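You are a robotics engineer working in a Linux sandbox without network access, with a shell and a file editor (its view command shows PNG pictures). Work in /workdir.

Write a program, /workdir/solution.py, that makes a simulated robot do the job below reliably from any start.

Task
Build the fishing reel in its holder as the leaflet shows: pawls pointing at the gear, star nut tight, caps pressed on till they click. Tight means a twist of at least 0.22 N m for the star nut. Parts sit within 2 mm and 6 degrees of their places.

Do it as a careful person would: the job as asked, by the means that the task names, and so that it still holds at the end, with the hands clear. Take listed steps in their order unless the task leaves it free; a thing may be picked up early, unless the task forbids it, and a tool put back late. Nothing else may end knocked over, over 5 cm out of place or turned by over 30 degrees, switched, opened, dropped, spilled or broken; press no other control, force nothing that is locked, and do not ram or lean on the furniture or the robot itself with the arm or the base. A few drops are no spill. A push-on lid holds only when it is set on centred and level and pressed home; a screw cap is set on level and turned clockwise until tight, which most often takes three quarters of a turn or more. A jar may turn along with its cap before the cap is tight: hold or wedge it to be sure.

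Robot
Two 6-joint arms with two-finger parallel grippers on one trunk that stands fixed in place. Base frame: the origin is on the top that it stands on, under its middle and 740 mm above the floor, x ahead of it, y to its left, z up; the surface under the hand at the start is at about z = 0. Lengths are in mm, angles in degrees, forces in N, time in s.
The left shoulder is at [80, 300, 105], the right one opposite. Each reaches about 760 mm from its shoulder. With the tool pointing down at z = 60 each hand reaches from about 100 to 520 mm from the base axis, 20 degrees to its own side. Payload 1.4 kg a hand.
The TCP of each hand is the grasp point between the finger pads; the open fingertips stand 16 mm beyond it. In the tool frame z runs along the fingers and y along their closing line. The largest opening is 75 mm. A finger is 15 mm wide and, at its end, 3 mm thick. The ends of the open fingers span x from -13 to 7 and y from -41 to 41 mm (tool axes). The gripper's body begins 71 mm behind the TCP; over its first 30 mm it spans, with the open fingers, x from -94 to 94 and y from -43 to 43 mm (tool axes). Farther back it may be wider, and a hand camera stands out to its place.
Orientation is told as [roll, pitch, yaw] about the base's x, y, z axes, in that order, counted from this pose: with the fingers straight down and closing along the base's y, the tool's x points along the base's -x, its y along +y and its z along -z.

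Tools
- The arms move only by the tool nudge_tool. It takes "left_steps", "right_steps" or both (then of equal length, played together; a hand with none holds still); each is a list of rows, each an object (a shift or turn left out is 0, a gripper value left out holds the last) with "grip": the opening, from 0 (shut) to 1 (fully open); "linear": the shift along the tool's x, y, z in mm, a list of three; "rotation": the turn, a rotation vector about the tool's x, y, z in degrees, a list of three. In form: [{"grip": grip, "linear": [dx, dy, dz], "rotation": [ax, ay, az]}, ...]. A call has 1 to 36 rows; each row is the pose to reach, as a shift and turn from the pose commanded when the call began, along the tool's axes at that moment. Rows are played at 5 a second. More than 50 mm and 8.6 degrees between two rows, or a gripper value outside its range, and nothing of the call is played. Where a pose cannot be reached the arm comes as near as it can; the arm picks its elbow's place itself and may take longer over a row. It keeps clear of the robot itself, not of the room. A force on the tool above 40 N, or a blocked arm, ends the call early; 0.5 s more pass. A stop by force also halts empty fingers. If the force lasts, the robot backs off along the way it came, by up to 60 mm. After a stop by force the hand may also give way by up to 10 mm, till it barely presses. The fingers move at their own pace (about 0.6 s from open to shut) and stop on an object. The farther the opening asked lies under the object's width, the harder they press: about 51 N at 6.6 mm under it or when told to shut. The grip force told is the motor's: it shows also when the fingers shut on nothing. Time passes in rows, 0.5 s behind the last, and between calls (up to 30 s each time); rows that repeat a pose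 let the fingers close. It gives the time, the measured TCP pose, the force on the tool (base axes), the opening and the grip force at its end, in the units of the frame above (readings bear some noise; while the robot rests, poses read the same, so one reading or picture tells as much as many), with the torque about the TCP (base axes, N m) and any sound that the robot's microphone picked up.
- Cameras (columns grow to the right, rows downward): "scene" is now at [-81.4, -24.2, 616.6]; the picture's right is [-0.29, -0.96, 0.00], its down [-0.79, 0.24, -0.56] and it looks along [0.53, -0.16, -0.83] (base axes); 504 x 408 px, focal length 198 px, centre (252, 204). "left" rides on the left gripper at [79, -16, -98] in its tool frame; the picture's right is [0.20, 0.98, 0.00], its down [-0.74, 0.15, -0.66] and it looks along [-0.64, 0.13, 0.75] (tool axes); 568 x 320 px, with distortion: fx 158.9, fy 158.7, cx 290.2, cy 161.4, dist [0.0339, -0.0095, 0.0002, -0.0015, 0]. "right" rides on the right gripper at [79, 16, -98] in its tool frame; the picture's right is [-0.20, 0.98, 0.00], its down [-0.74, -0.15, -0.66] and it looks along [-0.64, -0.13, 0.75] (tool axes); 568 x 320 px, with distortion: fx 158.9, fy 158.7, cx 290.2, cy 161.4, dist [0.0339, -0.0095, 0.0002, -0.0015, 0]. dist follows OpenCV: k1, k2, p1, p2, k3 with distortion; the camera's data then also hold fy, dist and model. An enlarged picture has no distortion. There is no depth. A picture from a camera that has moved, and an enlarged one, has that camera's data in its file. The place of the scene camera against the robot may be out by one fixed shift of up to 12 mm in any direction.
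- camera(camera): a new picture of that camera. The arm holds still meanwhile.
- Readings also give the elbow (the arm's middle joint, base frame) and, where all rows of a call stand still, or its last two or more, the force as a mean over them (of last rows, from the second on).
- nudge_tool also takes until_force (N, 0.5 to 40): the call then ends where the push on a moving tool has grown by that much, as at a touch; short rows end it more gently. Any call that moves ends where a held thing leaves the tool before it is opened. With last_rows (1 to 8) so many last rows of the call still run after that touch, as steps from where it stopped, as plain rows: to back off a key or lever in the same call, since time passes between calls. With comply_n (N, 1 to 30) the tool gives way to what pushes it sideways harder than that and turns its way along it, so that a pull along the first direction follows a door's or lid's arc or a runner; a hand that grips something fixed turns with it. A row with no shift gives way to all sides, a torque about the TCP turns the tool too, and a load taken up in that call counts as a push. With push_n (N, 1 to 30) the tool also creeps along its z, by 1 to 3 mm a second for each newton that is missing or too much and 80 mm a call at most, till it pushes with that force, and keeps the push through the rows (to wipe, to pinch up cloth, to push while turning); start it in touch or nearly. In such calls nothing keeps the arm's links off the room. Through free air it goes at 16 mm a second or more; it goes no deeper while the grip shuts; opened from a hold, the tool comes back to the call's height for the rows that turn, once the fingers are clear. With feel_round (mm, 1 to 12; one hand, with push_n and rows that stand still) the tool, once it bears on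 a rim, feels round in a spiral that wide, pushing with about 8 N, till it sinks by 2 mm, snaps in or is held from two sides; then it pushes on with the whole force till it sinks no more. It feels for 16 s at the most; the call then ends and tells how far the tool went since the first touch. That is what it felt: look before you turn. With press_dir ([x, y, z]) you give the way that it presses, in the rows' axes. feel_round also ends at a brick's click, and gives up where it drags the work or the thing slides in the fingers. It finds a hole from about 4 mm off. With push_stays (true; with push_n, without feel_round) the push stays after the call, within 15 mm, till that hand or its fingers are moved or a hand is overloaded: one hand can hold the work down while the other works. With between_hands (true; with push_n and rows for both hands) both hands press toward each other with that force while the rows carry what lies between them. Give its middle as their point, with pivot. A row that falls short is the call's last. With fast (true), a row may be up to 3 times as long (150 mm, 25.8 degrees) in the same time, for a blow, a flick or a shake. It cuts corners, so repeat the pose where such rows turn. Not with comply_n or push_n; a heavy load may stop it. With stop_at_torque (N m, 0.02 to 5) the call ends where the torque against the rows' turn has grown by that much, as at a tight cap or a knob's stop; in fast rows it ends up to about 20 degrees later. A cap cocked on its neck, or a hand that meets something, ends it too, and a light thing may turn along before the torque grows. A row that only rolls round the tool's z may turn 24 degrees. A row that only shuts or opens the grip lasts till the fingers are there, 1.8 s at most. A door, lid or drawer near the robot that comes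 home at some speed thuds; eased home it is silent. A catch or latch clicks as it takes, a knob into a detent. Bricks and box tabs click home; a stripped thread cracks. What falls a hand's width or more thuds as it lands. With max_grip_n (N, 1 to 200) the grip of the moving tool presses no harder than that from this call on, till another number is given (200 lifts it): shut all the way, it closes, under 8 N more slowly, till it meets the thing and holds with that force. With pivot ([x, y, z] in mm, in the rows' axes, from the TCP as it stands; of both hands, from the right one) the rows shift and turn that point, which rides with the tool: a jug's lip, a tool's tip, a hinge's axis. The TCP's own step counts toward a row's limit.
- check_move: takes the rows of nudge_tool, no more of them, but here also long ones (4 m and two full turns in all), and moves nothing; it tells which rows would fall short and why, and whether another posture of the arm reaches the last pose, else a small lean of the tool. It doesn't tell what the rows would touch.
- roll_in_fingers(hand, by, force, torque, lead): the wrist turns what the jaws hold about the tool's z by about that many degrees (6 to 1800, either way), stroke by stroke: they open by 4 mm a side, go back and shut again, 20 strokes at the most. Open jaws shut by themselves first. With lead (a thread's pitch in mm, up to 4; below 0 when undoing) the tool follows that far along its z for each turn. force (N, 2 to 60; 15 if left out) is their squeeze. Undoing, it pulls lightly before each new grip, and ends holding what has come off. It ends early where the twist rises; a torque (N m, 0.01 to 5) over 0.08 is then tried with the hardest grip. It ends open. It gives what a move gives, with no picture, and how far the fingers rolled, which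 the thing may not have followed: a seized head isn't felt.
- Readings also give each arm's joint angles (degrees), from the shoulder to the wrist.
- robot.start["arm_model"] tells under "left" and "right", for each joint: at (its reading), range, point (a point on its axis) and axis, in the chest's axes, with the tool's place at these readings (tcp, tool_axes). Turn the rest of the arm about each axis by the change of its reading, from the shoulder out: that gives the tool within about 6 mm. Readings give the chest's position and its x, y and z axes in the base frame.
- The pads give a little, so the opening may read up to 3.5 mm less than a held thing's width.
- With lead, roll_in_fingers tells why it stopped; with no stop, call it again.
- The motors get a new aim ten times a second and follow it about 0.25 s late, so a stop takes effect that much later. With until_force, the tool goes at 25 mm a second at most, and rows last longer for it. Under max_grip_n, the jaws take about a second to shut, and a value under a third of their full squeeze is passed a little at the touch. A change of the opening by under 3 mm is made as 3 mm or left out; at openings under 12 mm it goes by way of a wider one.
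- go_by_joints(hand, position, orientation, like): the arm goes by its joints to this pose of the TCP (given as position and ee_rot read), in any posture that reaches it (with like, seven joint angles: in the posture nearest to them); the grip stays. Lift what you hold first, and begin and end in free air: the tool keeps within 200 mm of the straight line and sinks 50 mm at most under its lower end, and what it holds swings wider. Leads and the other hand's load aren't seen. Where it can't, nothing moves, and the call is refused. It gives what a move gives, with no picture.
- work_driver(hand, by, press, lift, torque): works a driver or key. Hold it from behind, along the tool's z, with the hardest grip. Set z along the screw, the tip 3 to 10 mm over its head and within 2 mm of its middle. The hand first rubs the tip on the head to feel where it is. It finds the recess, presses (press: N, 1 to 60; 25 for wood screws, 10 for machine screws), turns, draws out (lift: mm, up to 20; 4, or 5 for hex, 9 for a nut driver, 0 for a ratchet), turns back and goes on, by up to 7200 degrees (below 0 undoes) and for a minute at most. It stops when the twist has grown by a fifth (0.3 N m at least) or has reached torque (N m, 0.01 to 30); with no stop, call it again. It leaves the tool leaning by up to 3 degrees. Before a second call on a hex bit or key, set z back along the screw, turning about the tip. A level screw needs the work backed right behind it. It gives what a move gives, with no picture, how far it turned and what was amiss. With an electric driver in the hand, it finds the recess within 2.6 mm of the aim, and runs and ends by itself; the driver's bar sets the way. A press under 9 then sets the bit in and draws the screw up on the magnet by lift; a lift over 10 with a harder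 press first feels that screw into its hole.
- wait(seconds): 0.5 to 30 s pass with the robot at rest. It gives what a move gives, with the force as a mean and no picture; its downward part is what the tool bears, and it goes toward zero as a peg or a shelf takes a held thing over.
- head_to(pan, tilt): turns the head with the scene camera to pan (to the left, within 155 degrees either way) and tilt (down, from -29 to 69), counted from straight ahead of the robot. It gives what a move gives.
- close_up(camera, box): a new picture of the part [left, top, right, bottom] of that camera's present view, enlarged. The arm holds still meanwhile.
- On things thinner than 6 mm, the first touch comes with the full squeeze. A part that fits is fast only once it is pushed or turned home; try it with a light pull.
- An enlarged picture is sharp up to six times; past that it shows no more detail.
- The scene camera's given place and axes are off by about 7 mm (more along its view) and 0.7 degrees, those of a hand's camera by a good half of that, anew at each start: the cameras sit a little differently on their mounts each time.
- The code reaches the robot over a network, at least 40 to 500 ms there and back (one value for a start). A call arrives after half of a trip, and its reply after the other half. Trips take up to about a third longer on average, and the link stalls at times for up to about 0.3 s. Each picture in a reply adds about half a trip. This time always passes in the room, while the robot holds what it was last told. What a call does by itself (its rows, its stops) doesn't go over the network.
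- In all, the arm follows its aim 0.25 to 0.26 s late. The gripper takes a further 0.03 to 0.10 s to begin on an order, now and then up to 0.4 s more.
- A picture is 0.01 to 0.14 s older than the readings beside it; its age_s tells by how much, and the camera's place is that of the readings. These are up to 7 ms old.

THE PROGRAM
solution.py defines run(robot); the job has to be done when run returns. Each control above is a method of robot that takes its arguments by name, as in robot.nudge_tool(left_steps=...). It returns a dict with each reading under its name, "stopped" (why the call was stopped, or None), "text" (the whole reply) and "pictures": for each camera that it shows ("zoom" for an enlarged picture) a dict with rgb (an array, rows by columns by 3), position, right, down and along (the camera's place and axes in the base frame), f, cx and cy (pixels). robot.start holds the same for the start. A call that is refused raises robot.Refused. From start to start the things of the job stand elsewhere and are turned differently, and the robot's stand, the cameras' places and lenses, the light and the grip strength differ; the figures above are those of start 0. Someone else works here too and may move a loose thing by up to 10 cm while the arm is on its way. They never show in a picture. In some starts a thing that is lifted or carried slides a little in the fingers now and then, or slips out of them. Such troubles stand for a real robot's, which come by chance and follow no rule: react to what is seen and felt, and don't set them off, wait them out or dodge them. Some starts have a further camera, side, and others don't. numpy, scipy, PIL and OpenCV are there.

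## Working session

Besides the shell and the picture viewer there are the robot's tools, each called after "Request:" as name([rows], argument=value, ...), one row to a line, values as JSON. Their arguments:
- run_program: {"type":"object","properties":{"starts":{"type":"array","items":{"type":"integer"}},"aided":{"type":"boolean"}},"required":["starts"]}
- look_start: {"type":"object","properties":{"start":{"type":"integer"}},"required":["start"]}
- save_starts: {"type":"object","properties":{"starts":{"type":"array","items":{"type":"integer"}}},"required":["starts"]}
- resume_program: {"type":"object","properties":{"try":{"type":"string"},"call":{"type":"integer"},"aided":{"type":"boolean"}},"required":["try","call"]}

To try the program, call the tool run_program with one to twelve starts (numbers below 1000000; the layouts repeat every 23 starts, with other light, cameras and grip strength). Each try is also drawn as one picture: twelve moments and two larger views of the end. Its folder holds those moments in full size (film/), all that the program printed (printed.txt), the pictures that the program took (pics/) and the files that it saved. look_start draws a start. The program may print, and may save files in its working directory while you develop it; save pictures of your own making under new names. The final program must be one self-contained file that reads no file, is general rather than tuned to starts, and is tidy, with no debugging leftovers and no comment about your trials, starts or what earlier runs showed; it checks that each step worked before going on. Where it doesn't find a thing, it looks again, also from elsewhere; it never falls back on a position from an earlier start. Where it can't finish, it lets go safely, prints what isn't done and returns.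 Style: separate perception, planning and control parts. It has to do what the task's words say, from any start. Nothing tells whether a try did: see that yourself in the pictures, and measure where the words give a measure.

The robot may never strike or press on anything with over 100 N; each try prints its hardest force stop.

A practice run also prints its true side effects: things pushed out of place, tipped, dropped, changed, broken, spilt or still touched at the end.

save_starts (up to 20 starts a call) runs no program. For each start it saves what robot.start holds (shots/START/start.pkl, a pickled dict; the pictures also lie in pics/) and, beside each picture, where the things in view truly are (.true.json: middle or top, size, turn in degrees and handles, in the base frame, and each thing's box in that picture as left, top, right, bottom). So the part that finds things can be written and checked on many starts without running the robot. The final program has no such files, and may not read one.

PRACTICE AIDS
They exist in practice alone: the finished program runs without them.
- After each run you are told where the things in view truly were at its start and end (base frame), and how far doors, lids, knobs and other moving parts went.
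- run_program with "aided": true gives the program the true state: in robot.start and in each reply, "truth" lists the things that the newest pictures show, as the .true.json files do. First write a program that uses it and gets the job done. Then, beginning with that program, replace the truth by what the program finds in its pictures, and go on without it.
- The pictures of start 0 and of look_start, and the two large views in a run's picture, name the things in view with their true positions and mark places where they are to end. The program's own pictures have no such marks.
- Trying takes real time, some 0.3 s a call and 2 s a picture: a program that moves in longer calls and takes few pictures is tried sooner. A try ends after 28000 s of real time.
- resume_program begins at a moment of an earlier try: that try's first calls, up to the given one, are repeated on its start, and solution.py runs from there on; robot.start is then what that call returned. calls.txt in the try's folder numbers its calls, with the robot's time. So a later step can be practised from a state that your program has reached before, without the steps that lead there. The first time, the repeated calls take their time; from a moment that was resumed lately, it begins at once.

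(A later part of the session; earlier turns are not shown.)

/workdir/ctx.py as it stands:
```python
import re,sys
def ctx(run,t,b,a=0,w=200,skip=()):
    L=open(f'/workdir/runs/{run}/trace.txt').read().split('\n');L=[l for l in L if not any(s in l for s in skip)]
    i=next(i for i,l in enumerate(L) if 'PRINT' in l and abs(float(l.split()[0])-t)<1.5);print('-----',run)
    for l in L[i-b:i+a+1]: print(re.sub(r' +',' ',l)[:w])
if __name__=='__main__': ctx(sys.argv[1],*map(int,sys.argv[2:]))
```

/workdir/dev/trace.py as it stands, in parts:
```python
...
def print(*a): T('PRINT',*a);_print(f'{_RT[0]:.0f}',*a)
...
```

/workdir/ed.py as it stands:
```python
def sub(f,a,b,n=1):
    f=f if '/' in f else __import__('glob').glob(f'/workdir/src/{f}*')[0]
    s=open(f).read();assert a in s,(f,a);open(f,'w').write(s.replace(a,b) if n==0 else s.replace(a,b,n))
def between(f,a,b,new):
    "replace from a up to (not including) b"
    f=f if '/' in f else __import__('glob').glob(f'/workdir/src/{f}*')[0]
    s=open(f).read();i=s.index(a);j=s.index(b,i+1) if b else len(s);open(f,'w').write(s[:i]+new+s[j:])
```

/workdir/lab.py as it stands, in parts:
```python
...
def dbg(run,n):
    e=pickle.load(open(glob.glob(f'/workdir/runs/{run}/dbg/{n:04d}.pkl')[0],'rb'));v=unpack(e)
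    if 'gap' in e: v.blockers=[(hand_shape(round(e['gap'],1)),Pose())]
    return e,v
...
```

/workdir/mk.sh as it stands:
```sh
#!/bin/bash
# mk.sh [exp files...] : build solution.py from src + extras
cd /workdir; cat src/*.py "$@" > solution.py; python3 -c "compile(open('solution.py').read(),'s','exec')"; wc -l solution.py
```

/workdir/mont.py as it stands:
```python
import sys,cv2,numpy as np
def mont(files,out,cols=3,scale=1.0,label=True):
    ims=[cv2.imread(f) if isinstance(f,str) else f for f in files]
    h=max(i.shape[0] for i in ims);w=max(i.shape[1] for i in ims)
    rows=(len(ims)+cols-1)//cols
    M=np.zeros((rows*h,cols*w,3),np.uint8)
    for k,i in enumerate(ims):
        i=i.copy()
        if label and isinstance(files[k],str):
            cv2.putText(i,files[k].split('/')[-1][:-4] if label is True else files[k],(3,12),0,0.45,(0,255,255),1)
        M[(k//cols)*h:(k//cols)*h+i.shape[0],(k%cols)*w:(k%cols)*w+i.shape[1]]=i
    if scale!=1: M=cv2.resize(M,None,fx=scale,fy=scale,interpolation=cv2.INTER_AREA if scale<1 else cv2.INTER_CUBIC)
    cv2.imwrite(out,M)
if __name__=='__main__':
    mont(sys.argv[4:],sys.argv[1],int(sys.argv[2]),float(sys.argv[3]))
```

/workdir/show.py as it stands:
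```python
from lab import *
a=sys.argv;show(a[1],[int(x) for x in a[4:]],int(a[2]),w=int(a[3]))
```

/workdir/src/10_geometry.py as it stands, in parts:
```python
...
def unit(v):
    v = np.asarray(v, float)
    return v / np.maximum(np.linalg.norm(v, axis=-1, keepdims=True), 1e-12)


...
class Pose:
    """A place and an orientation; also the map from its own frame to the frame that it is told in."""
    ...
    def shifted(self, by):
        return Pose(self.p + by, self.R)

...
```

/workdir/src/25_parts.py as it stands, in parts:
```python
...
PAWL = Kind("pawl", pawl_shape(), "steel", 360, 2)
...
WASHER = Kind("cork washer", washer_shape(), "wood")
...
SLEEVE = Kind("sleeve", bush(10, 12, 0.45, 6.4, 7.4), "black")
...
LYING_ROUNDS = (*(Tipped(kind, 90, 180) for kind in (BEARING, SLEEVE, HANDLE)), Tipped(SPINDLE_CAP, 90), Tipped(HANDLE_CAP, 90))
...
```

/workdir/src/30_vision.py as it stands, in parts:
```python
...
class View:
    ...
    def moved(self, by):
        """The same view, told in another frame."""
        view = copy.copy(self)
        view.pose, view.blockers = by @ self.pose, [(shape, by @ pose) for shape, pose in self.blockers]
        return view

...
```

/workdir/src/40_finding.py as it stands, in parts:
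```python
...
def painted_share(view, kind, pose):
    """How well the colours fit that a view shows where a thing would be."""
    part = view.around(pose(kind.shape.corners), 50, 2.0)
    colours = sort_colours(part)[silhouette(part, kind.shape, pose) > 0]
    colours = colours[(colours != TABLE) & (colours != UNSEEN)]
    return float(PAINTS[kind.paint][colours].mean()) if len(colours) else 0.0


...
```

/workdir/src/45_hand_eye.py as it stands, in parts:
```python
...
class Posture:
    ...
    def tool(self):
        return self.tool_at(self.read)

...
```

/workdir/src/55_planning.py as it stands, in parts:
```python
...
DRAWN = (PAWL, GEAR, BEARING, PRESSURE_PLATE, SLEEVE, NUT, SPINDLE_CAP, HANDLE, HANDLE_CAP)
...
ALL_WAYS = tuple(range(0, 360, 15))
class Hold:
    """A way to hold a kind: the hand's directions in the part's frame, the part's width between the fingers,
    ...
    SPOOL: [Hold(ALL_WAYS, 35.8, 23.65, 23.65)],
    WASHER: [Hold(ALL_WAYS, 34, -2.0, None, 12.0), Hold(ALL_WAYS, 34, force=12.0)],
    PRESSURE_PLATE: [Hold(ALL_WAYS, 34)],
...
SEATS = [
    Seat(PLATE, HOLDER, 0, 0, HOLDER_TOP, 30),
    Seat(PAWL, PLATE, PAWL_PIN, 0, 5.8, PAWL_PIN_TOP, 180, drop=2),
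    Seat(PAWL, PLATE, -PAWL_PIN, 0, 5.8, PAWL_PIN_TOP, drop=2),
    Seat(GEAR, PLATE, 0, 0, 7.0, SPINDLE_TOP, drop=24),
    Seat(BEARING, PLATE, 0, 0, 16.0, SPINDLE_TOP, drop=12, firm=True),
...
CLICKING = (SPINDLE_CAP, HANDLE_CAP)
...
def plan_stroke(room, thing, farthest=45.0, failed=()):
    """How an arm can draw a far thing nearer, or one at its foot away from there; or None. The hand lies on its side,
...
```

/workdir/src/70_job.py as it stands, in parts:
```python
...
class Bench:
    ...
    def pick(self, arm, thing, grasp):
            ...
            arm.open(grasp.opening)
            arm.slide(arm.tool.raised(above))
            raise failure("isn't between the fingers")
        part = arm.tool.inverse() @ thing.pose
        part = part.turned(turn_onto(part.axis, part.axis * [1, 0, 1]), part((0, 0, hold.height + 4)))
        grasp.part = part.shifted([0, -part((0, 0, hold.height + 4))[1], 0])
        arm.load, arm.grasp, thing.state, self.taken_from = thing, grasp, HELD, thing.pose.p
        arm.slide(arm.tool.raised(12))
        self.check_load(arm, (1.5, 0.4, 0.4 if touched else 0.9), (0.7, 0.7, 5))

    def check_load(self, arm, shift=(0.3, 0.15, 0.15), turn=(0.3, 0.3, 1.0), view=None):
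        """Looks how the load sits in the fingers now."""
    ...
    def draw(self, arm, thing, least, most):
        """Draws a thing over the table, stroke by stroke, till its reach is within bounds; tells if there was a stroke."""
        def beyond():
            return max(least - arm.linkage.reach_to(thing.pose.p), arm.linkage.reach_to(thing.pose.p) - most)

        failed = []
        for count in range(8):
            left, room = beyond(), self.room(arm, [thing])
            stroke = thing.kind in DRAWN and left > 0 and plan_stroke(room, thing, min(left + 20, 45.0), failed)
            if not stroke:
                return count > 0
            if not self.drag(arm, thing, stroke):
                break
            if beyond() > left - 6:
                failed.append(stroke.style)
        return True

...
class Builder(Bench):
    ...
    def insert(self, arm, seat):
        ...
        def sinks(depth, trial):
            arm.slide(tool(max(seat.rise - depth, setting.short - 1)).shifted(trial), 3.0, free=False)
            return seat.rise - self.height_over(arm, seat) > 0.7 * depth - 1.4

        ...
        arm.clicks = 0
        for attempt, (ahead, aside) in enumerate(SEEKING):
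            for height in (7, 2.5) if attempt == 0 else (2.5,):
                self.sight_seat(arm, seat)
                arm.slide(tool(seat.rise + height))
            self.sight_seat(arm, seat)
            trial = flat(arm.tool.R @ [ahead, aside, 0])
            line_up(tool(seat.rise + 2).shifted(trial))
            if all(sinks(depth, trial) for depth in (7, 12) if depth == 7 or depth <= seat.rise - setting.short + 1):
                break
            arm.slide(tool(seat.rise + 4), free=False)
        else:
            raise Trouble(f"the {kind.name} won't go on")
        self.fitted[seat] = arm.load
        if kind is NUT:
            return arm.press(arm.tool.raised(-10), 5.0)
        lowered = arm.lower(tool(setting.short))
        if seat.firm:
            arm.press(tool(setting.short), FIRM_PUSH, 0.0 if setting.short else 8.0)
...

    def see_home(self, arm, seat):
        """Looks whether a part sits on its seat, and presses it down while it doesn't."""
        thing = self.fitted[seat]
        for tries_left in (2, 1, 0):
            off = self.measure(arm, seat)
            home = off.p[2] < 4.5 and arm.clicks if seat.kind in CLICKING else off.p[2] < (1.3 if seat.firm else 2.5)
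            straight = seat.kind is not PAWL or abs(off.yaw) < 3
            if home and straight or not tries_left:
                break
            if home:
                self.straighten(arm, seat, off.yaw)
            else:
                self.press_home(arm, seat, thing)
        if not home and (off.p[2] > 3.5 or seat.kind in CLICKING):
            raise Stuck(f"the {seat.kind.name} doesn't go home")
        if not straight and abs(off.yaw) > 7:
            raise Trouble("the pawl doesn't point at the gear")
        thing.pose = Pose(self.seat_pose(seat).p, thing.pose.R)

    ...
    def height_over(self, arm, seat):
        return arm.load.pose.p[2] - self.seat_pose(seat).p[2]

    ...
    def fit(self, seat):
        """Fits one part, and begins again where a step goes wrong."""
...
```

```bash
cd /workdir && python3 - <<'E'
from ed import *
sub('70',"""        self.check_load(arm, (1.5, 0.4, 0.4 if touched else 0.9), (0.7, 0.7, 5))""",
"""        doubt = 0.4 if touched else 0.9 if hold.floor is None else 3.0
        self.check_load(arm, (max(doubt, 1.5), 0.4, doubt), (0.7, 0.7, 5))""")
sub('70',"""            if all(sinks(depth, trial) for depth in (7, 12) if depth == 7 or depth <= seat.rise - setting.short + 1):
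                break
""","""            if sinks(7, trial) and (kind in CLICKING or sinks(min(12, seat.rise - setting.short + 1), trial)):
                break
            self.note_standing(arm, seat.rise - 1 - self.height_over(arm, seat))
""")
sub('70',"""    def see_home(self, arm, seat):""","""    def note_standing(self, arm, sunk):
        \"\"\"A load that stands on a pin and seems to have sunk is that much nearer to the camera than it looked.\"\"\"
        sight = unit(arm.grasp.part.p - arm.eye.mount.p)
        if abs(sunk) < 4:
            arm.grasp.part = arm.grasp.part.shifted(0.7 * sunk * sight / min((arm.tool.R @ sight)[2], -0.5))

    def see_home(self, arm, seat):""")
sub('70',"""            stroke = thing.kind in DRAWN and left > 0 and plan_stroke(room, thing, min(left + 20, 45.0), failed)""",
"""            stroke = thing.kind.upright in DRAWN and left > 0 and plan_stroke(room, thing, min(left + 20, longest), failed)""")
sub('70',"""        failed = []
        for count in range(8):""","""        failed, longest = [], 25.0 if thing.kind in LYING_ROUNDS else 45.0
        for count in range(8):""")
E
awk '$1>1640 && $1<2100' runs/046_start191/trace.txt | grep -vE "TEXT stops|follow|held|TRUTH|slide" | sed -E 's/\[ +/[/g; s/ +/ /g; s/err \[.*//' | cut -c1-210 | head -90
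```

```text
1640.6 swing -3 z 93.71 xy [-0.3 -1.3] ft 0.14 gap 36.80
1642.7 swing -24 z 93.63 xy [-0.5 -2. ] ft 0.21 gap 36.80
1643.7 swing -3 z 93.57 xy [-0.3 -1.9] ft 0.24 gap 36.80
1644.7 swing -3 z 93.61 xy [-0.3 -1.9] ft 0.29 gap 36.80
1645.7 swing -3 z 93.62 xy [-0.4 -2.1] ft 0.25 gap 36.80
1646.8 swing -3 z 93.54 xy [-0.3 -2.1] ft 0.31 gap 36.80
1647.9 swing -3 z 93.50 xy [-0.4 -2.1] ft 0.30 gap 36.80
1648.9 swing -3 z 93.71 xy [-0.7 -2.1] ft 0.28 gap 36.80
1649.9 swing -3 z 93.53 xy [-0.6 -2.1] ft 0.36 gap 36.80
1650.9 swing -3 z 93.58 xy [-0.8 -2. ] ft 0.35 gap 36.80
1652.0 swing -3 z 93.69 xy [-0.7 -2.1] ft 0.35 gap 36.80
1653.0 swing -3 z 93.51 xy [-0.7 -2. ] ft 0.37 gap 36.80
1654.0 swing -3 z 93.43 xy [-0.7 -2.1] ft 0.39 gap 36.80
1655.0 swing -3 z 93.44 xy [-0.8 -2.2] ft 0.38 gap 36.80
1656.0 swing -3 z 93.37 xy [-0.8 -2.2] ft 0.47 gap 36.80
1657.1 swing -3 z 93.68 xy [-0.7 -2.5] ft 0.46 gap 36.80
1664.9 MEASURE #492 star nut 0.63 352 [-0.3 0.3 -0.1] 2.50 0.80 rival 0.25
1670.0 closed 36.80 53.90
1672.1 swing -3 z 93.35 xy [0.1 1.6] ft 0.25 gap 36.80
1673.1 swing -3 z 93.29 xy [-0.4 0.3] ft 0.37 gap 36.80
1674.1 swing -3 z 93.23 xy [-0. 1.4] ft 0.42 gap 36.80
1675.1 swing -3 z 93.17 xy [-0.2 1.1] ft 0.43 gap 36.80
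1679.0 MEASURE #497 star nut 0.66 316 [0.2 0.3 -0.5] 3.30 0.90 rival 0.28
1679.0 ==== FIT 11 spindle cap call 1239 cpu 211
1679.0 plan spindle cap None
1684.2 travel left [[81, -150, 81]]
1691.7 round #499 ['spindle cap 0.43 [82.4 -189.6]'] 
1691.7 travel left [[14, 589, 210]]
1702.7 plan spindle cap None
1702.7 PICK right spindle cap [82.4 -189.6 0. ] r 112 way -33 lean -16 spare 6.00
1702.7 travel right [[84, -187, 40]]
1710.9 TEXT right hand out of reach, approached as far as the arm can: row 29 (row 29: the arm would meet the robot's body; short by 3.0 mm and 1.0 degrees)
1711.8 PRINT Once more: the arm was stopped on its way
1711.8 plan spindle cap None
1711.8 travel right [[0, -610, 218]]
1719.2 travel left [[79, -134, 116]]
1728.7 round #501 ['spindle cap 0.43 [82.6 -189. ]'] 
1728.7 travel left [[13, 590, 209]]
1738.6 plan spindle cap None
1738.6 PICK right spindle cap [82.6 -189. 0. ] r 113 way -33 lean -24 spare 6.00
1738.6 travel right [[113, -138, 143], [86, -185, 40]]
1749.8 TEXT right hand out of reach, approached as far as the arm can: row 34 (row 34: the arm would meet the robot's body; short by 6.0 mm and 1.0 degrees)
1750.7 PRINT Once more: the arm was stopped on its way
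1750.7 plan spindle cap None
1750.7 travel right [[0, -610, 218]]
1758.4 travel left [[80, -134, 116]]
1767.8 round #503 ['spindle cap 0.43 [82.6 -188.6]'] 
1767.8 travel left [[12, 590, 208]]
1777.6 plan spindle cap None
1777.6 PICK right spindle cap [82.6 -188.6 0. ] r 113 way -33 lean -32 spare 6.00
1777.6 travel right [[87, -183, 39]]
1786.0 TEXT right hand out of reach, approached as far as the arm can: row 30 (row 30: the arm would meet the robot's body; short by 7.0 mm and 2.0 degrees)
1786.9 PRINT Once more: the arm was stopped on its way
1786.9 plan spindle cap None
1786.9 travel right [[0, -610, 218]]
1796.1 travel left [[80, -133, 116]]
1805.5 round #505 ['spindle cap 0.43 [82.5 -188.3]'] 
1807.1 plan spindle cap None
1807.1 DRAG spindle cap r 488 None
1807.1 DRAG spindle cap r 488 None
1807.1 DRAG blocker of spindle cap None
1807.1 PICK right spindle cap [82.5 -188.3 0. ] r 113 way -18 lean -32 spare 6.00
1807.1 travel left [[11, 589, 208]]
1839.2 travel right [[17, -515, 216], [124, -90, 155], [85, -182, 39]]
1852.5 TEXT right hand out of reach, approached as far as the arm can: row 5 (row 5: the arm would meet the robot's body; short by 5.0 mm and 1.0 degrees)
1853.4 PRINT Once more: the arm was stopped on its way
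1853.4 plan spindle cap None
1853.4 travel right [[0, -610, 218]]
1863.7 travel left [[79, -133, 116]]
1873.2 round #507 ['spindle cap 0.43 [82.4 -188.1]'] 
1874.8 plan spindle cap None
1874.8 DRAG spindle cap r 488 None
1874.8 DRAG spindle cap r 488 None
1874.8 DRAG blocker of spindle cap None
1874.8 PICK right spindle cap [82.4 -188.1 0. ] r 114 way -3 lean -32 spare 6.00
1874.8 travel left [[11, 589, 207]]
1896.6 PRINT Once more: no free way for the arm
1896.6 plan spindle cap None
1915.0 travel left [[79, -133, 116]]
1924.5 round #509 ['spindle cap 0.43 [82.4 -187.8]'] 
1924.5 travel left [[11, 589, 207]]
1934.3 plan spindle cap None
1934.3 DRAG spindle cap r 114 ('lean', 50, 'q', array([85, 21, 124, 81, -23, 69]), 'style', (12.500000000000002, 90), 'len', 22)
1938.8 travel right [[83, -189, 46]]
1945.4 TEXT right hand out of reach, approached as far as the arm can: row 29 (row 29: the arm would meet the robot's body; short by 3.0 mm and 2.0 degrees)
1946.3 PRINT Once more: the arm was stopped on its way
1946.3 plan spindle cap None
1946.3 travel right [[0, -610, 218]]
1954.0 travel left [[79, -132, 116]]
1963.4 round #511 ['spindle cap 0.43 [82.6 -187.7]'] 
```

```bash
cd /workdir && python3 ctx.py 046_start183 702 16 45 150 | grep -v "TEXT stops"
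```

```text
----- 046_start183
 684.6 follow #212 holder FAIL 0.00 0 tool [0. 0. 0.] [0. 0. 0.] thing [0. 0.] 0.00
 684.6 follow #213 washer rest ok 0.58 358 tool [-0.2 0.2 -0.3] [0.1 0.1 0. ] thing [ 0.9 -2.6] -0.10
 684.6 follow #214 cork washer ok 0.74 125 tool [-0. 0.1 0. ] [0. 0. 0.] thing [ 0. -2.2] 0.00
 684.6 round #215 ['washer rest 0.68 [445.8 13.6]', 'cork washer 0.68 [444.9 14.1]'] err [-0.7 0.4 -0.5 -1. 2. -2.4 -6.5 1.3 2. ]
 686.1 plan cork washer ('left', 0.1, 10)
 686.1 PICK left cork washer [444.9 14.1 15. ] r 479 way 8 lean 10 spare 6.00
 686.1 travel left [[442, 15, 44]]
 688.6 follow #216 cork washer ok 0.65 264 tool [ 0.2 -0. 0.4] [ 0. -0. 0.] thing [-1.6 0.8] -0.00
 689.9 slide [-1. 1.2 -7.5] miss [-0.7 0.6 -3.6] 0.50 F [ 2.4 -1.7 0.1] tip z 18.46
 689.9 follow #217 cork washer ok 0.58 296 tool [-0.6 0.3 -0.1] [ 0.1 0.1 -0. ] thing [ 0.2 -0. ] -0.00
 691.1 slide [ 1.5 -0.9 3.7] miss [ 0.5 -0.2 -1. ] 0.00 F [ 0.9 0.1 -1.1] tip z 21.03
 692.2 slide [-0.5 0.2 -4. ] miss [ 0.6 -0.2 0.8] 0.30 F [ 3.1 -2.7 1. ] tip z 17.75
 693.2 slide [-0.5 0.1 -4.8] miss [-1.3 0.6 -2.2] 0.30 F [-2.4 2.5 -0.2] tip z 10.82
 694.2 slide [ 1.2 -0.6 2.2] miss [-0.8 1.1 -1.9] 0.30 F [-1.9 1.8 -0.3] tip z 11.12
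 699.6 closed 44.10 8.30
 702.0 slide [ 0. 0. 15.] miss [ 0.1 0.3 -0.3] 0.20 F [-2.4 2.6 -1.1] tip z 25.81
 702.0 PRINT Once more: the cork washer isn't between the fingers
 702.0 plan cork washer ('left', 0.3, 10)
 704.1 travel left [[415, 35, 91]]
 705.9 follow #218 holder FAIL 0.00 0 tool [0. 0. 0.] [0. 0. 0.] thing [0. 0.] 0.00
 705.9 follow #219 washer rest ok 0.65 297 tool [ 0.4 0.5 -0.5] [ 0.1 -0. 0. ] thing [-1.1 -0.9] -0.40
 705.9 follow #220 cork washer ok 0.74 124 tool [-0.1 0.5 -0. ] [0.1 0. 0. ] thing [ 0. -1.6] 0.00
 705.9 round #221 ['washer rest 0.68 [444.7 12.7]', 'cork washer 0.68 [443.5 13.3]'] err [-0.7 0.4 -0.5 -0.7 2.2 -2.3 -6. 1.1 1.9]
 707.6 plan cork washer ('left', 0.3, 10)
 707.6 PICK left cork washer [443.5 13.3 15. ] r 478 way -21 lean 10 spare 6.00
 707.6 travel left [[442, 15, 44]]
 710.8 follow #222 cork washer ok 0.62 269 tool [0.1 0.1 0.6] [0.1 0. 0. ] thing [-2. 0.5] -0.00
 712.0 slide [-2.4 -0.3 -7.3] miss [ 0.7 0.7 -0.1] 0.20 F [ 2.7 -1.4 1.2] tip z 21.93
 712.0 follow #223 cork washer ok 0.61 271 tool [-0.5 0.3 0.1] [0.1 0.1 0. ] thing [ 0.2 -0.1] -0.00
 713.4 slide [ 0.1 -1. -5. ] miss [-0.4 -0.5 1.2] 0.20 F [ 3. -3. 0.1] tip z 18.18
 714.4 slide [ 0.4 0.4 -5.2] miss [ 1.5 -1.3 2.4] 0.40 F [-1.7 1.6 -0.8] tip z 15.25
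 715.4 slide [-1.3 1.2 -2.3] miss [ 2. -0.5 2.1] 0.50 F [ 0.1 -1.2 -0.1] tip z 15.08
 715.4 TRUTH cork washer (443.0, 16.0, 17.0) -58.00
 720.8 closed 43.70 8.50
 723.2 slide [ 0. 0. 15.] miss [ 0.3 -0.7 -1.3] 0.20 F [-1. 1.3 0. ] tip z 27.17
 723.2 PRINT Once more: the cork washer isn't between the fingers
 723.2 plan cork washer ('left', 0.3, 10)
 725.3 travel left [[413, 34, 91]]
 727.5 follow #224 holder FAIL 0.00 0 tool [0. 0. 0.] [0. 0. 0.] thing [0. 0.] 0.00
 727.5 follow #225 washer rest ok 0.65 296 tool [-0.1 -1.1 -0.4] [-0.1 0. -0.1] thing [0.9 2.4] 0.40
 727.5 follow #226 cork washer ok 0.73 123 tool [-0.6 -0.2 -0. ] [-0. 0.1 -0. ] thing [2.2 1.2] -0.00
 727.5 round #227 ['washer rest 0.68 [445.6 15.1]', 'cork washer 0.68 [444. 15.]'] err [-0.7 0.4 -0.5 -0.5 2. -2.3 -6. -0. 2.1]
 729.2 plan cork washer ('left', 0.3, 10)
 729.2 PICK left cork washer [444. 15. 15.] r 478 way 38 lean 10 spare 6.00
 729.2 travel left [[441, 14, 44]]
 732.9 follow #228 cork washer ok 0.66 262 tool [ 0.2 -0.2 0.5] [-0. 0. 0.] thing [-1.8 1.1] -0.00
 734.5 slide [-1.2 1.8 -8.8] miss [-0.4 0.2 -0.5] 0.30 F [ 2.8 -3.3 0.1] tip z 21.43
 734.5 follow #229 cork washer ok 0.62 295 tool [-0.7 0.1 -0.2] [ 0. 0.1 -0. ] thing [0.3 0. ] -0.00
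 735.8 slide [ 1.3 -0.2 -4.2] miss [-0.5 -0.5 2.4] 0.20 F [ 2.6 -2. 0. ] tip z 19.43
 736.9 slide [ 0.5 0.5 -6.4] miss [-0.8 -0.5 1.7] 0.20 F [ 2.4 -1.8 0.2] tip z 14.73
 737.9 slide [ 0.8 0.5 -1.7] miss [-0.6 0.1 -3.8] 0.20 F [ 1.2 -1.1 1.1] tip z 9.23
 737.9 TRUTH cork washer (443.0, 17.0, 17.0) -58.00
 739.9 closed 33.10 10.40
 739.9 TRUTH cork washer (443.0, 17.0, 28.0) -58.00
 741.3 slide [ 0. 0. 12.] miss [-0. 0.4 -0.9] 0.10 F [-2.8 1. -0.8] load z 26.09
 741.3 held #230 cork washer 0.63 gap 33.10 d [ 1. 0.3 -0.2] [-0.3 0. -0.8] wide 0.63
 741.3 travel left [[439, 17, 70], [232, 163, 142], [286, 120, 142]]
 741.3 TRUTH cork washer (287.0, 122.0, 132.0) -90.00
 747.8 held #231 cork washer 0.58 gap 33.10 d [-0. -0. 0.] [-0. -0.1 0. ] wide 0.58
 747.8 follow #232 holder ok 0.66 326 tool [ 2.1 0.2 -0. ] [-0. -0.4 0.1] thing [-0. -0.] -0.10
 747.8 follow #233 back plate ok 0.72 441 tool [ 0. 0.2 -0.3] [-0.1 -0.1 -0. ] thing [-0.3 -0.4] -0.20
 747.8 follow #234 back plate ok 0.68 844 tool [-0. 0. -0.3] [-0. -0. 0.] thing [0.5 0. ] -0.00
```

```bash
cd /workdir && for a in "161 247" "171 197" "176 902" "191 1212" "191 520"; do python3 ctx.py 046_start$a 9 1 150 | grep -v "TEXT stops"; done
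```

```text
----- 046_start161
 240.3 follow #57 gear FAIL 0.49 36 tool [0. 0. 0.] [0. 0. 0.] thing [0. 0.] 0.00
 240.3 round #58 ['pawl 0.75 [104.7 86.2]'] err [-0. -0.3 0.1 -1.7 0.4 -0.7 -6.5 -1.4 1. ]
 242.2 plan pawl ('right', 5.3, 3)
 242.2 PICK right pawl [104.7 86.2 0. ] r 388 way 65 lean 3 spare 6.00
 242.2 travel right [[105, 85, 35]]
 242.2 TRUTH check pawl (152.0, 13.0, 5.0) -29.00
 246.9 follow #59 pawl FAIL 0.10 130 tool [0. 0. 0.] [0. 0. 0.] thing [0. 0.] 0.00
 246.9 follow #60 pawl FAIL ASTRAY 0.13 33 tool [0. 0. 0.] [0. 0. 0.] thing [0. 0.] 0.00
 246.9 follow #61 pawl FAIL 0.10 130 tool [0. 0. 0.] [0. 0. 0.] thing [0. 0.] 0.00
 246.9 PRINT Once more: the pawl isn't where it was
 246.9 plan pawl ('right', 5.8, 10)
----- 046_start171
 191.3 follow #54 bearing ok 0.84 522 tool [-1.2 0.2 -0.4] [-0. 0.2 0. ] thing [ 7. -1.] 0.00
 191.3 follow #55 pawl ok 0.69 66 tool [-0.9 0.1 -0.3] [-0. 0.2 0. ] thing [ 4.7 -1.5] 1.60
 191.3 round #56 ['handle cap 0.74 [637.7 376.6]', 'bearing 0.70 [529.5 404.2]', 'pawl 0.60 [608.7 408.4]'] err [ -0.3 0.2 -0.2 -2.7 1.4 -0.4 -10.4 -3
 192.9 plan pawl None
 192.9 PICK left pawl [608.7 408.4 0. ] r 559 way -49 lean 38 spare 6.00
 192.9 travel left [[602, 413, 35]]
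 197.0 follow #57 pawl FAIL 0.65 117 tool [0. 0. 0.] [0. 0. 0.] thing [0. 0.] 0.00
 197.0 follow #58 pawl FAIL ASTRAY 0.65 117 tool [0. 0. 0.] [0. 0. 0.] thing [0. 0.] 0.00
 197.0 follow #59 pawl FAIL 0.65 117 tool [0. 0. 0.] [0. 0. 0.] thing [0. 0.] 0.00
 197.0 PRINT Once more: the pawl isn't where it was
 197.0 plan pawl None
----- 046_start176
 897.4 follow #253 handle ok 0.70 209 tool [0.8 0.4 0.4] [ 0.1 -0. -0. ] thing [-7. -3.6] -0.00
 897.4 round #254 ['sleeve 0.65 [ 513.5 -484.8]', 'handle 0.63 [ 504. -419.9]'] err [-0.4 0.7 -0.8 0.2 -0.6 -0.5 -4.8 2.1 2.6]
 899.5 plan sleeve ('right', 0.6, 10)
 899.5 PICK right sleeve [ 513.5 -484.8 0. ] r 489 way -7 lean 10 spare 6.00
 899.5 travel right [[511, -483, 38]]
 899.5 TRUTH spacer sleeve (472.0, -441.0, 6.0) 74.00
 901.7 follow #255 sleeve FAIL 0.10 353 tool [0. 0. 0.] [0. 0. 0.] thing [0. 0.] 0.00
 901.7 follow #256 sleeve FAIL ASTRAY 0.14 374 tool [0. 0. 0.] [0. 0. 0.] thing [0. 0.] 0.00
 901.7 follow #257 sleeve FAIL 0.10 353 tool [0. 0. 0.] [0. 0. 0.] thing [0. 0.] 0.00
 901.7 PRINT Once more: the sleeve isn't where it was
 901.7 plan sleeve ('right', 0.7, 10)
----- 046_start191
1193.0 follow #391 back plate ok 0.68 765 tool [-0. 0. -0.1] [-0. -0. 0.] thing [-0. -0.2] -0.20
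1193.0 MEASURE #392 pressure plate 0.80 267 [ 0.1 -0.5 0.3] 0.00 0.20 rival 0.19
1193.0 ==== FIT 9 sleeve call 890 cpu 169
1193.0 plan sleeve None
1196.6 travel left [[260, 208, 137], [85, -143, 115]]
1201.6 follow #393 sleeve FAIL 0.50 130 tool [0. 0. 0.] [0. 0. 0.] thing [0. 0.] 0.00
1201.6 follow #394 spindle cap ok 0.85 52 tool [-0.4 4.5 -3.7] [ 1. 0.2 -0.1] thing [ 0.8 -2.9] -0.00
1201.6 round #395 ['spindle cap 0.43 [ 85.9 -187.4]'] err [-0.3 0.2 -0.4 3.8 0.7 -2.9 8.8 0.8 -3.6]
1201.6 travel left [[20, 582, 209]]
1211.5 PRINT Once more: the sleeve isn't where it was
1211.5 travel left [[84, -113, 145]]
----- 046_start191
 515.0 slide [ 1.6 0.7 -6. ] miss [-1.9 -0.2 5.2] 0.20 F [ 2.3 -0.4 2.8] tip z 2.71
 515.0 felt 2.70
 516.1 slide [ 0.5 -0.2 2.8] miss [-1.1 0.1 -1. ] 0.20 F [-1.7 0.4 -0.3] tip z 2.00
 517.1 slide [ 1.1 -0.1 1. ] miss [-0.7 0.2 -0.7] 0.20 F [-2.8 0. 0.1] tip z 2.31
 517.1 TRUTH check pawl (598.0, 295.0, 5.0) 9.00
 518.5 closed 13.60 54.40
 518.5 TRUTH check pawl (596.0, 295.0, 14.0) 9.00
 519.9 slide [ 0. 0. 12.] miss [-0.8 0.3 -1.5] 0.00 F [-4.3 0.1 0.1] load z 10.50
 519.9 held #143 pawl 0.77 gap 13.60 d [ 2.3 -0.1 -0.4] [0.4 0.7 2.1] wide 0.77
 519.9 PRINT Once more: the pawl has to be taken anew
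 519.9 TRUTH check pawl (594.0, 295.0, 23.0) 9.00
```

```bash
cd /workdir && python3 - <<'E'
from ed import *
sub('55',"""    WASHER: [Hold(ALL_WAYS, 34, -2.0, None, 12.0), Hold(ALL_WAYS, 34, force=12.0)],""",
"""    WASHER: [Hold((*range(45, 136, 15), *range(225, 316, 15)), 34, -2.0, None, 12.0), Hold(ALL_WAYS, 34, force=12.0)],""")
E
python3 - <<'E'
from lab import *
for run,n in (('046_start171',57),('046_start191',393)):
    e,v=dbg(run,n);t=Pose(*e['tool']);w=v.moved(t);nm,p,R=e['items'][0];k=PAWL if n==57 else SLEEVE
    print(painted_share(w,k,t@Pose(p,R)),(t@Pose(p,R)).p,(t@Pose(p,R)).yaw,[(x[0],x[1],Pose(x[1],x[2]).yaw) for x in e['things'] if x[0]==nm])
E
python3 show.py 046_start171 2 600 57 56; grep -A6 "197.0 PRINT" runs/046_start171/trace.txt | cut -c1-150;  awk '$1>185 && $1<225' runs/046_start171/trace.txt | grep "TRUTH"; grep "TRUTH.*sleeve" runs/046_start191/trace.txt | head -4 | cut -c1-150
```

```text
0.39749374985694885 [607.26 410.2    0.51] 117.21775935420146 [('pawl', array([336.63, 207.76,  23.8 ]), 44.80298552908143), ('pawl', array([608.68, 408.43,   0.  ]), 117.43132869613457), ('pawl', array([284.09, 170.57,   0.  ]), 74.84706515859298)]
0.1664462685585022 [  87.3  -200.29   -0.75] 0.12319206085330574 [('sleeve', array([  89.05, -198.3 ,    0.  ]), 0.14485768136517885)]
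 197.0 PRINT Once more: the pawl isn't where it was
 197.0  plan pawl None
 198.6  travel left [[574, 401, 79]]
 201.5   follow #60 handle cap ok 0.88 32 tool [ 0.8 -0.2  1.3] [-0.  -0.2 -0. ] thing [-0.3  0.2] -0.00
 201.5   follow #61 bearing ok 0.84 536 tool [-0.1  0.  -0.3] [-0.1  0.   0. ] thing [ 0.6 -0.1] -0.00
 201.5   follow #62 pawl ok 0.79 64 tool [-0.4  0.  -0.5] [-0.  0.  0.] thing [2.5 0.1] 0.30
 201.5  round #63 ['handle cap 0.74 [637.4 376.8]', 'bearing 0.70 [530.1 404.1]', 'pawl 0.60 [611.1 408.5]'] err [ -0.3   0.2  -0.2  -2.8   1.3  -0.5 
 188.6 TRUTH0 {'name': 'sea line box', 'centre': [919.0, 283.0, 55.0], 'size': [220.0, 110.0, 110.0], 'yaw': -127.0, 'tilt': 0, 'foot_top_z': [0.0, 110.0]}
 188.6       TRUTH sea line box (919.0, 283.0, 55.0) -127.00
 218.2       TRUTH check pawl (604.0, 414.0, 5.0) 118.00
 219.6       TRUTH check pawl (604.0, 414.0, 16.0) 118.00
 220.9       TRUTH check pawl (440.0, 386.0, 27.0) 90.00 tilt 2
   0.0 TRUTH0 {'name': 'spacer sleeve', 'centre': [88.0, -29.0, 6.0], 'size': [20.0, 20.0, 12.0], 'yaw': -91.0, 'tilt': 0, 'foot_top_z': [0.0, 12.0]}
1250.6       TRUTH spacer sleeve (88.0, -30.0, 21.0) -91.00
1252.0       TRUTH spacer sleeve (361.0, 168.0, 145.0) 0.00 tilt 1
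1258.4       TRUTH spacer sleeve (358.0, 167.0, 133.0) 0.00
```

View /workdir/v/a.png

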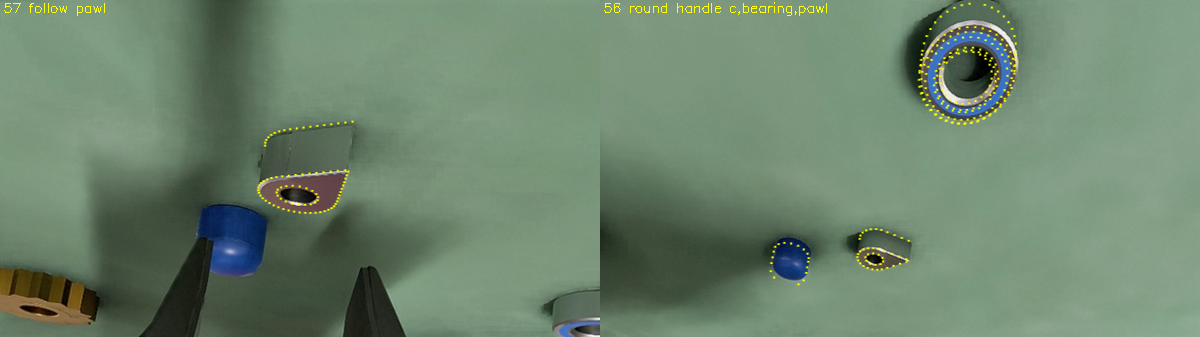

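```bash
cd /workdir && cat res.py; cat > exp/one.py <<'E'
def _hook(b,k,st):
    try:
        b.fitter=b.arms[1];b.fit(SEATS[k])
    except Stuck as e: print('not done:',e)
E
python3 res.py 046_start161 9 exp/one.py
```

```text
import sys,glob,pickle,base64,zlib,os
run,k=sys.argv[1],int(sys.argv[2]);d=glob.glob(f'runs/{run}*')[0];b=open(f'{d}/state{k}.pkl','rb').read()
open('dev/resume.py','w').write(f"import base64,zlib\n_RESUME=({k},pickle.loads(zlib.decompress(base64.b64decode({base64.b64encode(zlib.compress(b))!r}))))\n")
os.system('./mk.sh dev/trace.py dev/resume.py '+' '.join(sys.argv[3:]));print('try',d.split('/')[-1],'call',pickle.loads(b)['n'])
3499 solution.py
try 046_start161 call 658
```

Request:
resume_program(try="046_start161", call=658, aided=true)

```text
start 161: the program ran to its end; ended at 1423 s after 614 calls; force stops 0; side effects: none; picture: runs/047_start161/film.png
truly, at the start (base frame, mm): reel back plate middle [184.0, -76.0, 49.0], turned 140.0 degrees; check pawl middle [107.0, 82.0, 5.0], turned -32.0 degrees; ratchet gear middle [70.0, 152.0, 5.0], turned 41.0 degrees; ball bearing middle [520.0, -95.0, 4.0], turned 180.0 degrees; line spool middle [628.0, -484.0, 29.0], turned 125.0 degrees; ball bearing middle [349.0, -14.0, 4.0], turned -120.0 degrees; cork washer middle [633.0, -281.0, 17.0], turned -59.0 degrees; pressure plate middle [353.0, -442.0, 4.0], turned 97.0 degrees; spacer sleeve middle [815.0, -326.0, 6.0], turned -22.0 degrees; reel handle middle [764.0, -285.0, 13.0], turned 85.0 degrees; reel handle middle [571.0, -165.0, 13.0], turned -42.0 degrees; line guard middle [391.0, -70.0, 21.0], turned 149.0 degrees; star nut middle [455.0, -388.0, 6.0], turned 153.0 degrees; spindle cap middle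 [687.0, -345.0, 7.0], turned 49.0 degrees; handle cap middle [493.0, -63.0, 7.0], turned 124.0 degrees; sea line box middle [354.0, 354.0, 55.0], turned -37.0 degrees
truly, at the end (base frame, mm): reel back plate middle [402.0, -207.0, 67.0], turned -45.0 degrees; line spool middle [399.0, -209.0, 65.0], turned 155.0 degrees; pressure plate middle [400.0, -209.0, 79.0], turned 127.0 degrees; spacer sleeve middle [836.0, -347.0, 10.0], turned -68.0 degrees; reel handle middle [676.0, -264.0, 13.0], turned 75.0 degrees; reel handle middle [571.0, -165.0, 13.0], turned -42.0 degrees; line guard middle [391.0, -70.0, 21.0], turned 149.0 degrees; star nut middle [455.0, -388.0, 6.0], turned 153.0 degrees; spindle cap middle [312.0, -338.0, 7.0], turned 35.0 degrees; washer rest middle [633.0, -281.0, 8.0], turned -59.0 degrees; reel grease box middle [962.0, -240.0, 30.0], turned -47.0 degrees; leaflet middle [639.0, 36.0, 133.0], turned -47.0 degrees; sea line box middle [354.0, 354.0, 55.0], turned -37.0 degrees
795 Once more: the sleeve isn't where it was
846 Once more: the arm was stopped on its way
906 Once more: the arm was stopped on its way
1078 Once more: the sleeve can't be brought to its place
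1092 Once more: the sleeve can't be brought to its place
1105 Once more: the sleeve can't be brought to its place
1118 Once more: the sleeve can't be brought to its place
1131 Once more: the sleeve can't be brought to its place
1144 Once more: the sleeve can't be brought to its place
1157 Once more: the sleeve can't be brought to its place
1170 Once more: the sleeve can't be brought to its place
1183 Once more: the sleeve can't be brought to its place
1197 Once more: the sleeve can't be brought to its place
1210 Once more: the sleeve can't be brought to its place
1223 Once more: the sleeve can't be brought to its place
1236 Once more: the sleeve can't be brought to its place
1250 Once more: the sleeve can't be brought to its place
1263 Once more: the sleeve can't be brought to its place
1276 Once more: the sleeve can't be brought to its place
1290 Once more: the sleeve can't be brought to its place
1303 Once more: the sleeve can't be brought to its place
1316 Once more: the sleeve can't be brought to its place
1330 Once more: the sleeve can't be brought to its place
1343 Once more: the sleeve can't be brought to its place
1357 Once more: the sleeve can't be brought to its place
1370 Once more: the sleeve can't be brought to its place
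1383 Once more: the sleeve can't be brought to its place
1396 Once more: the sleeve can't be brought to its place
1410 Once more: the sleeve can't be brought to its place
1423 Once more: the sleeve can't be brought to its place
1423 not done: the sleeve isn't fitted
```

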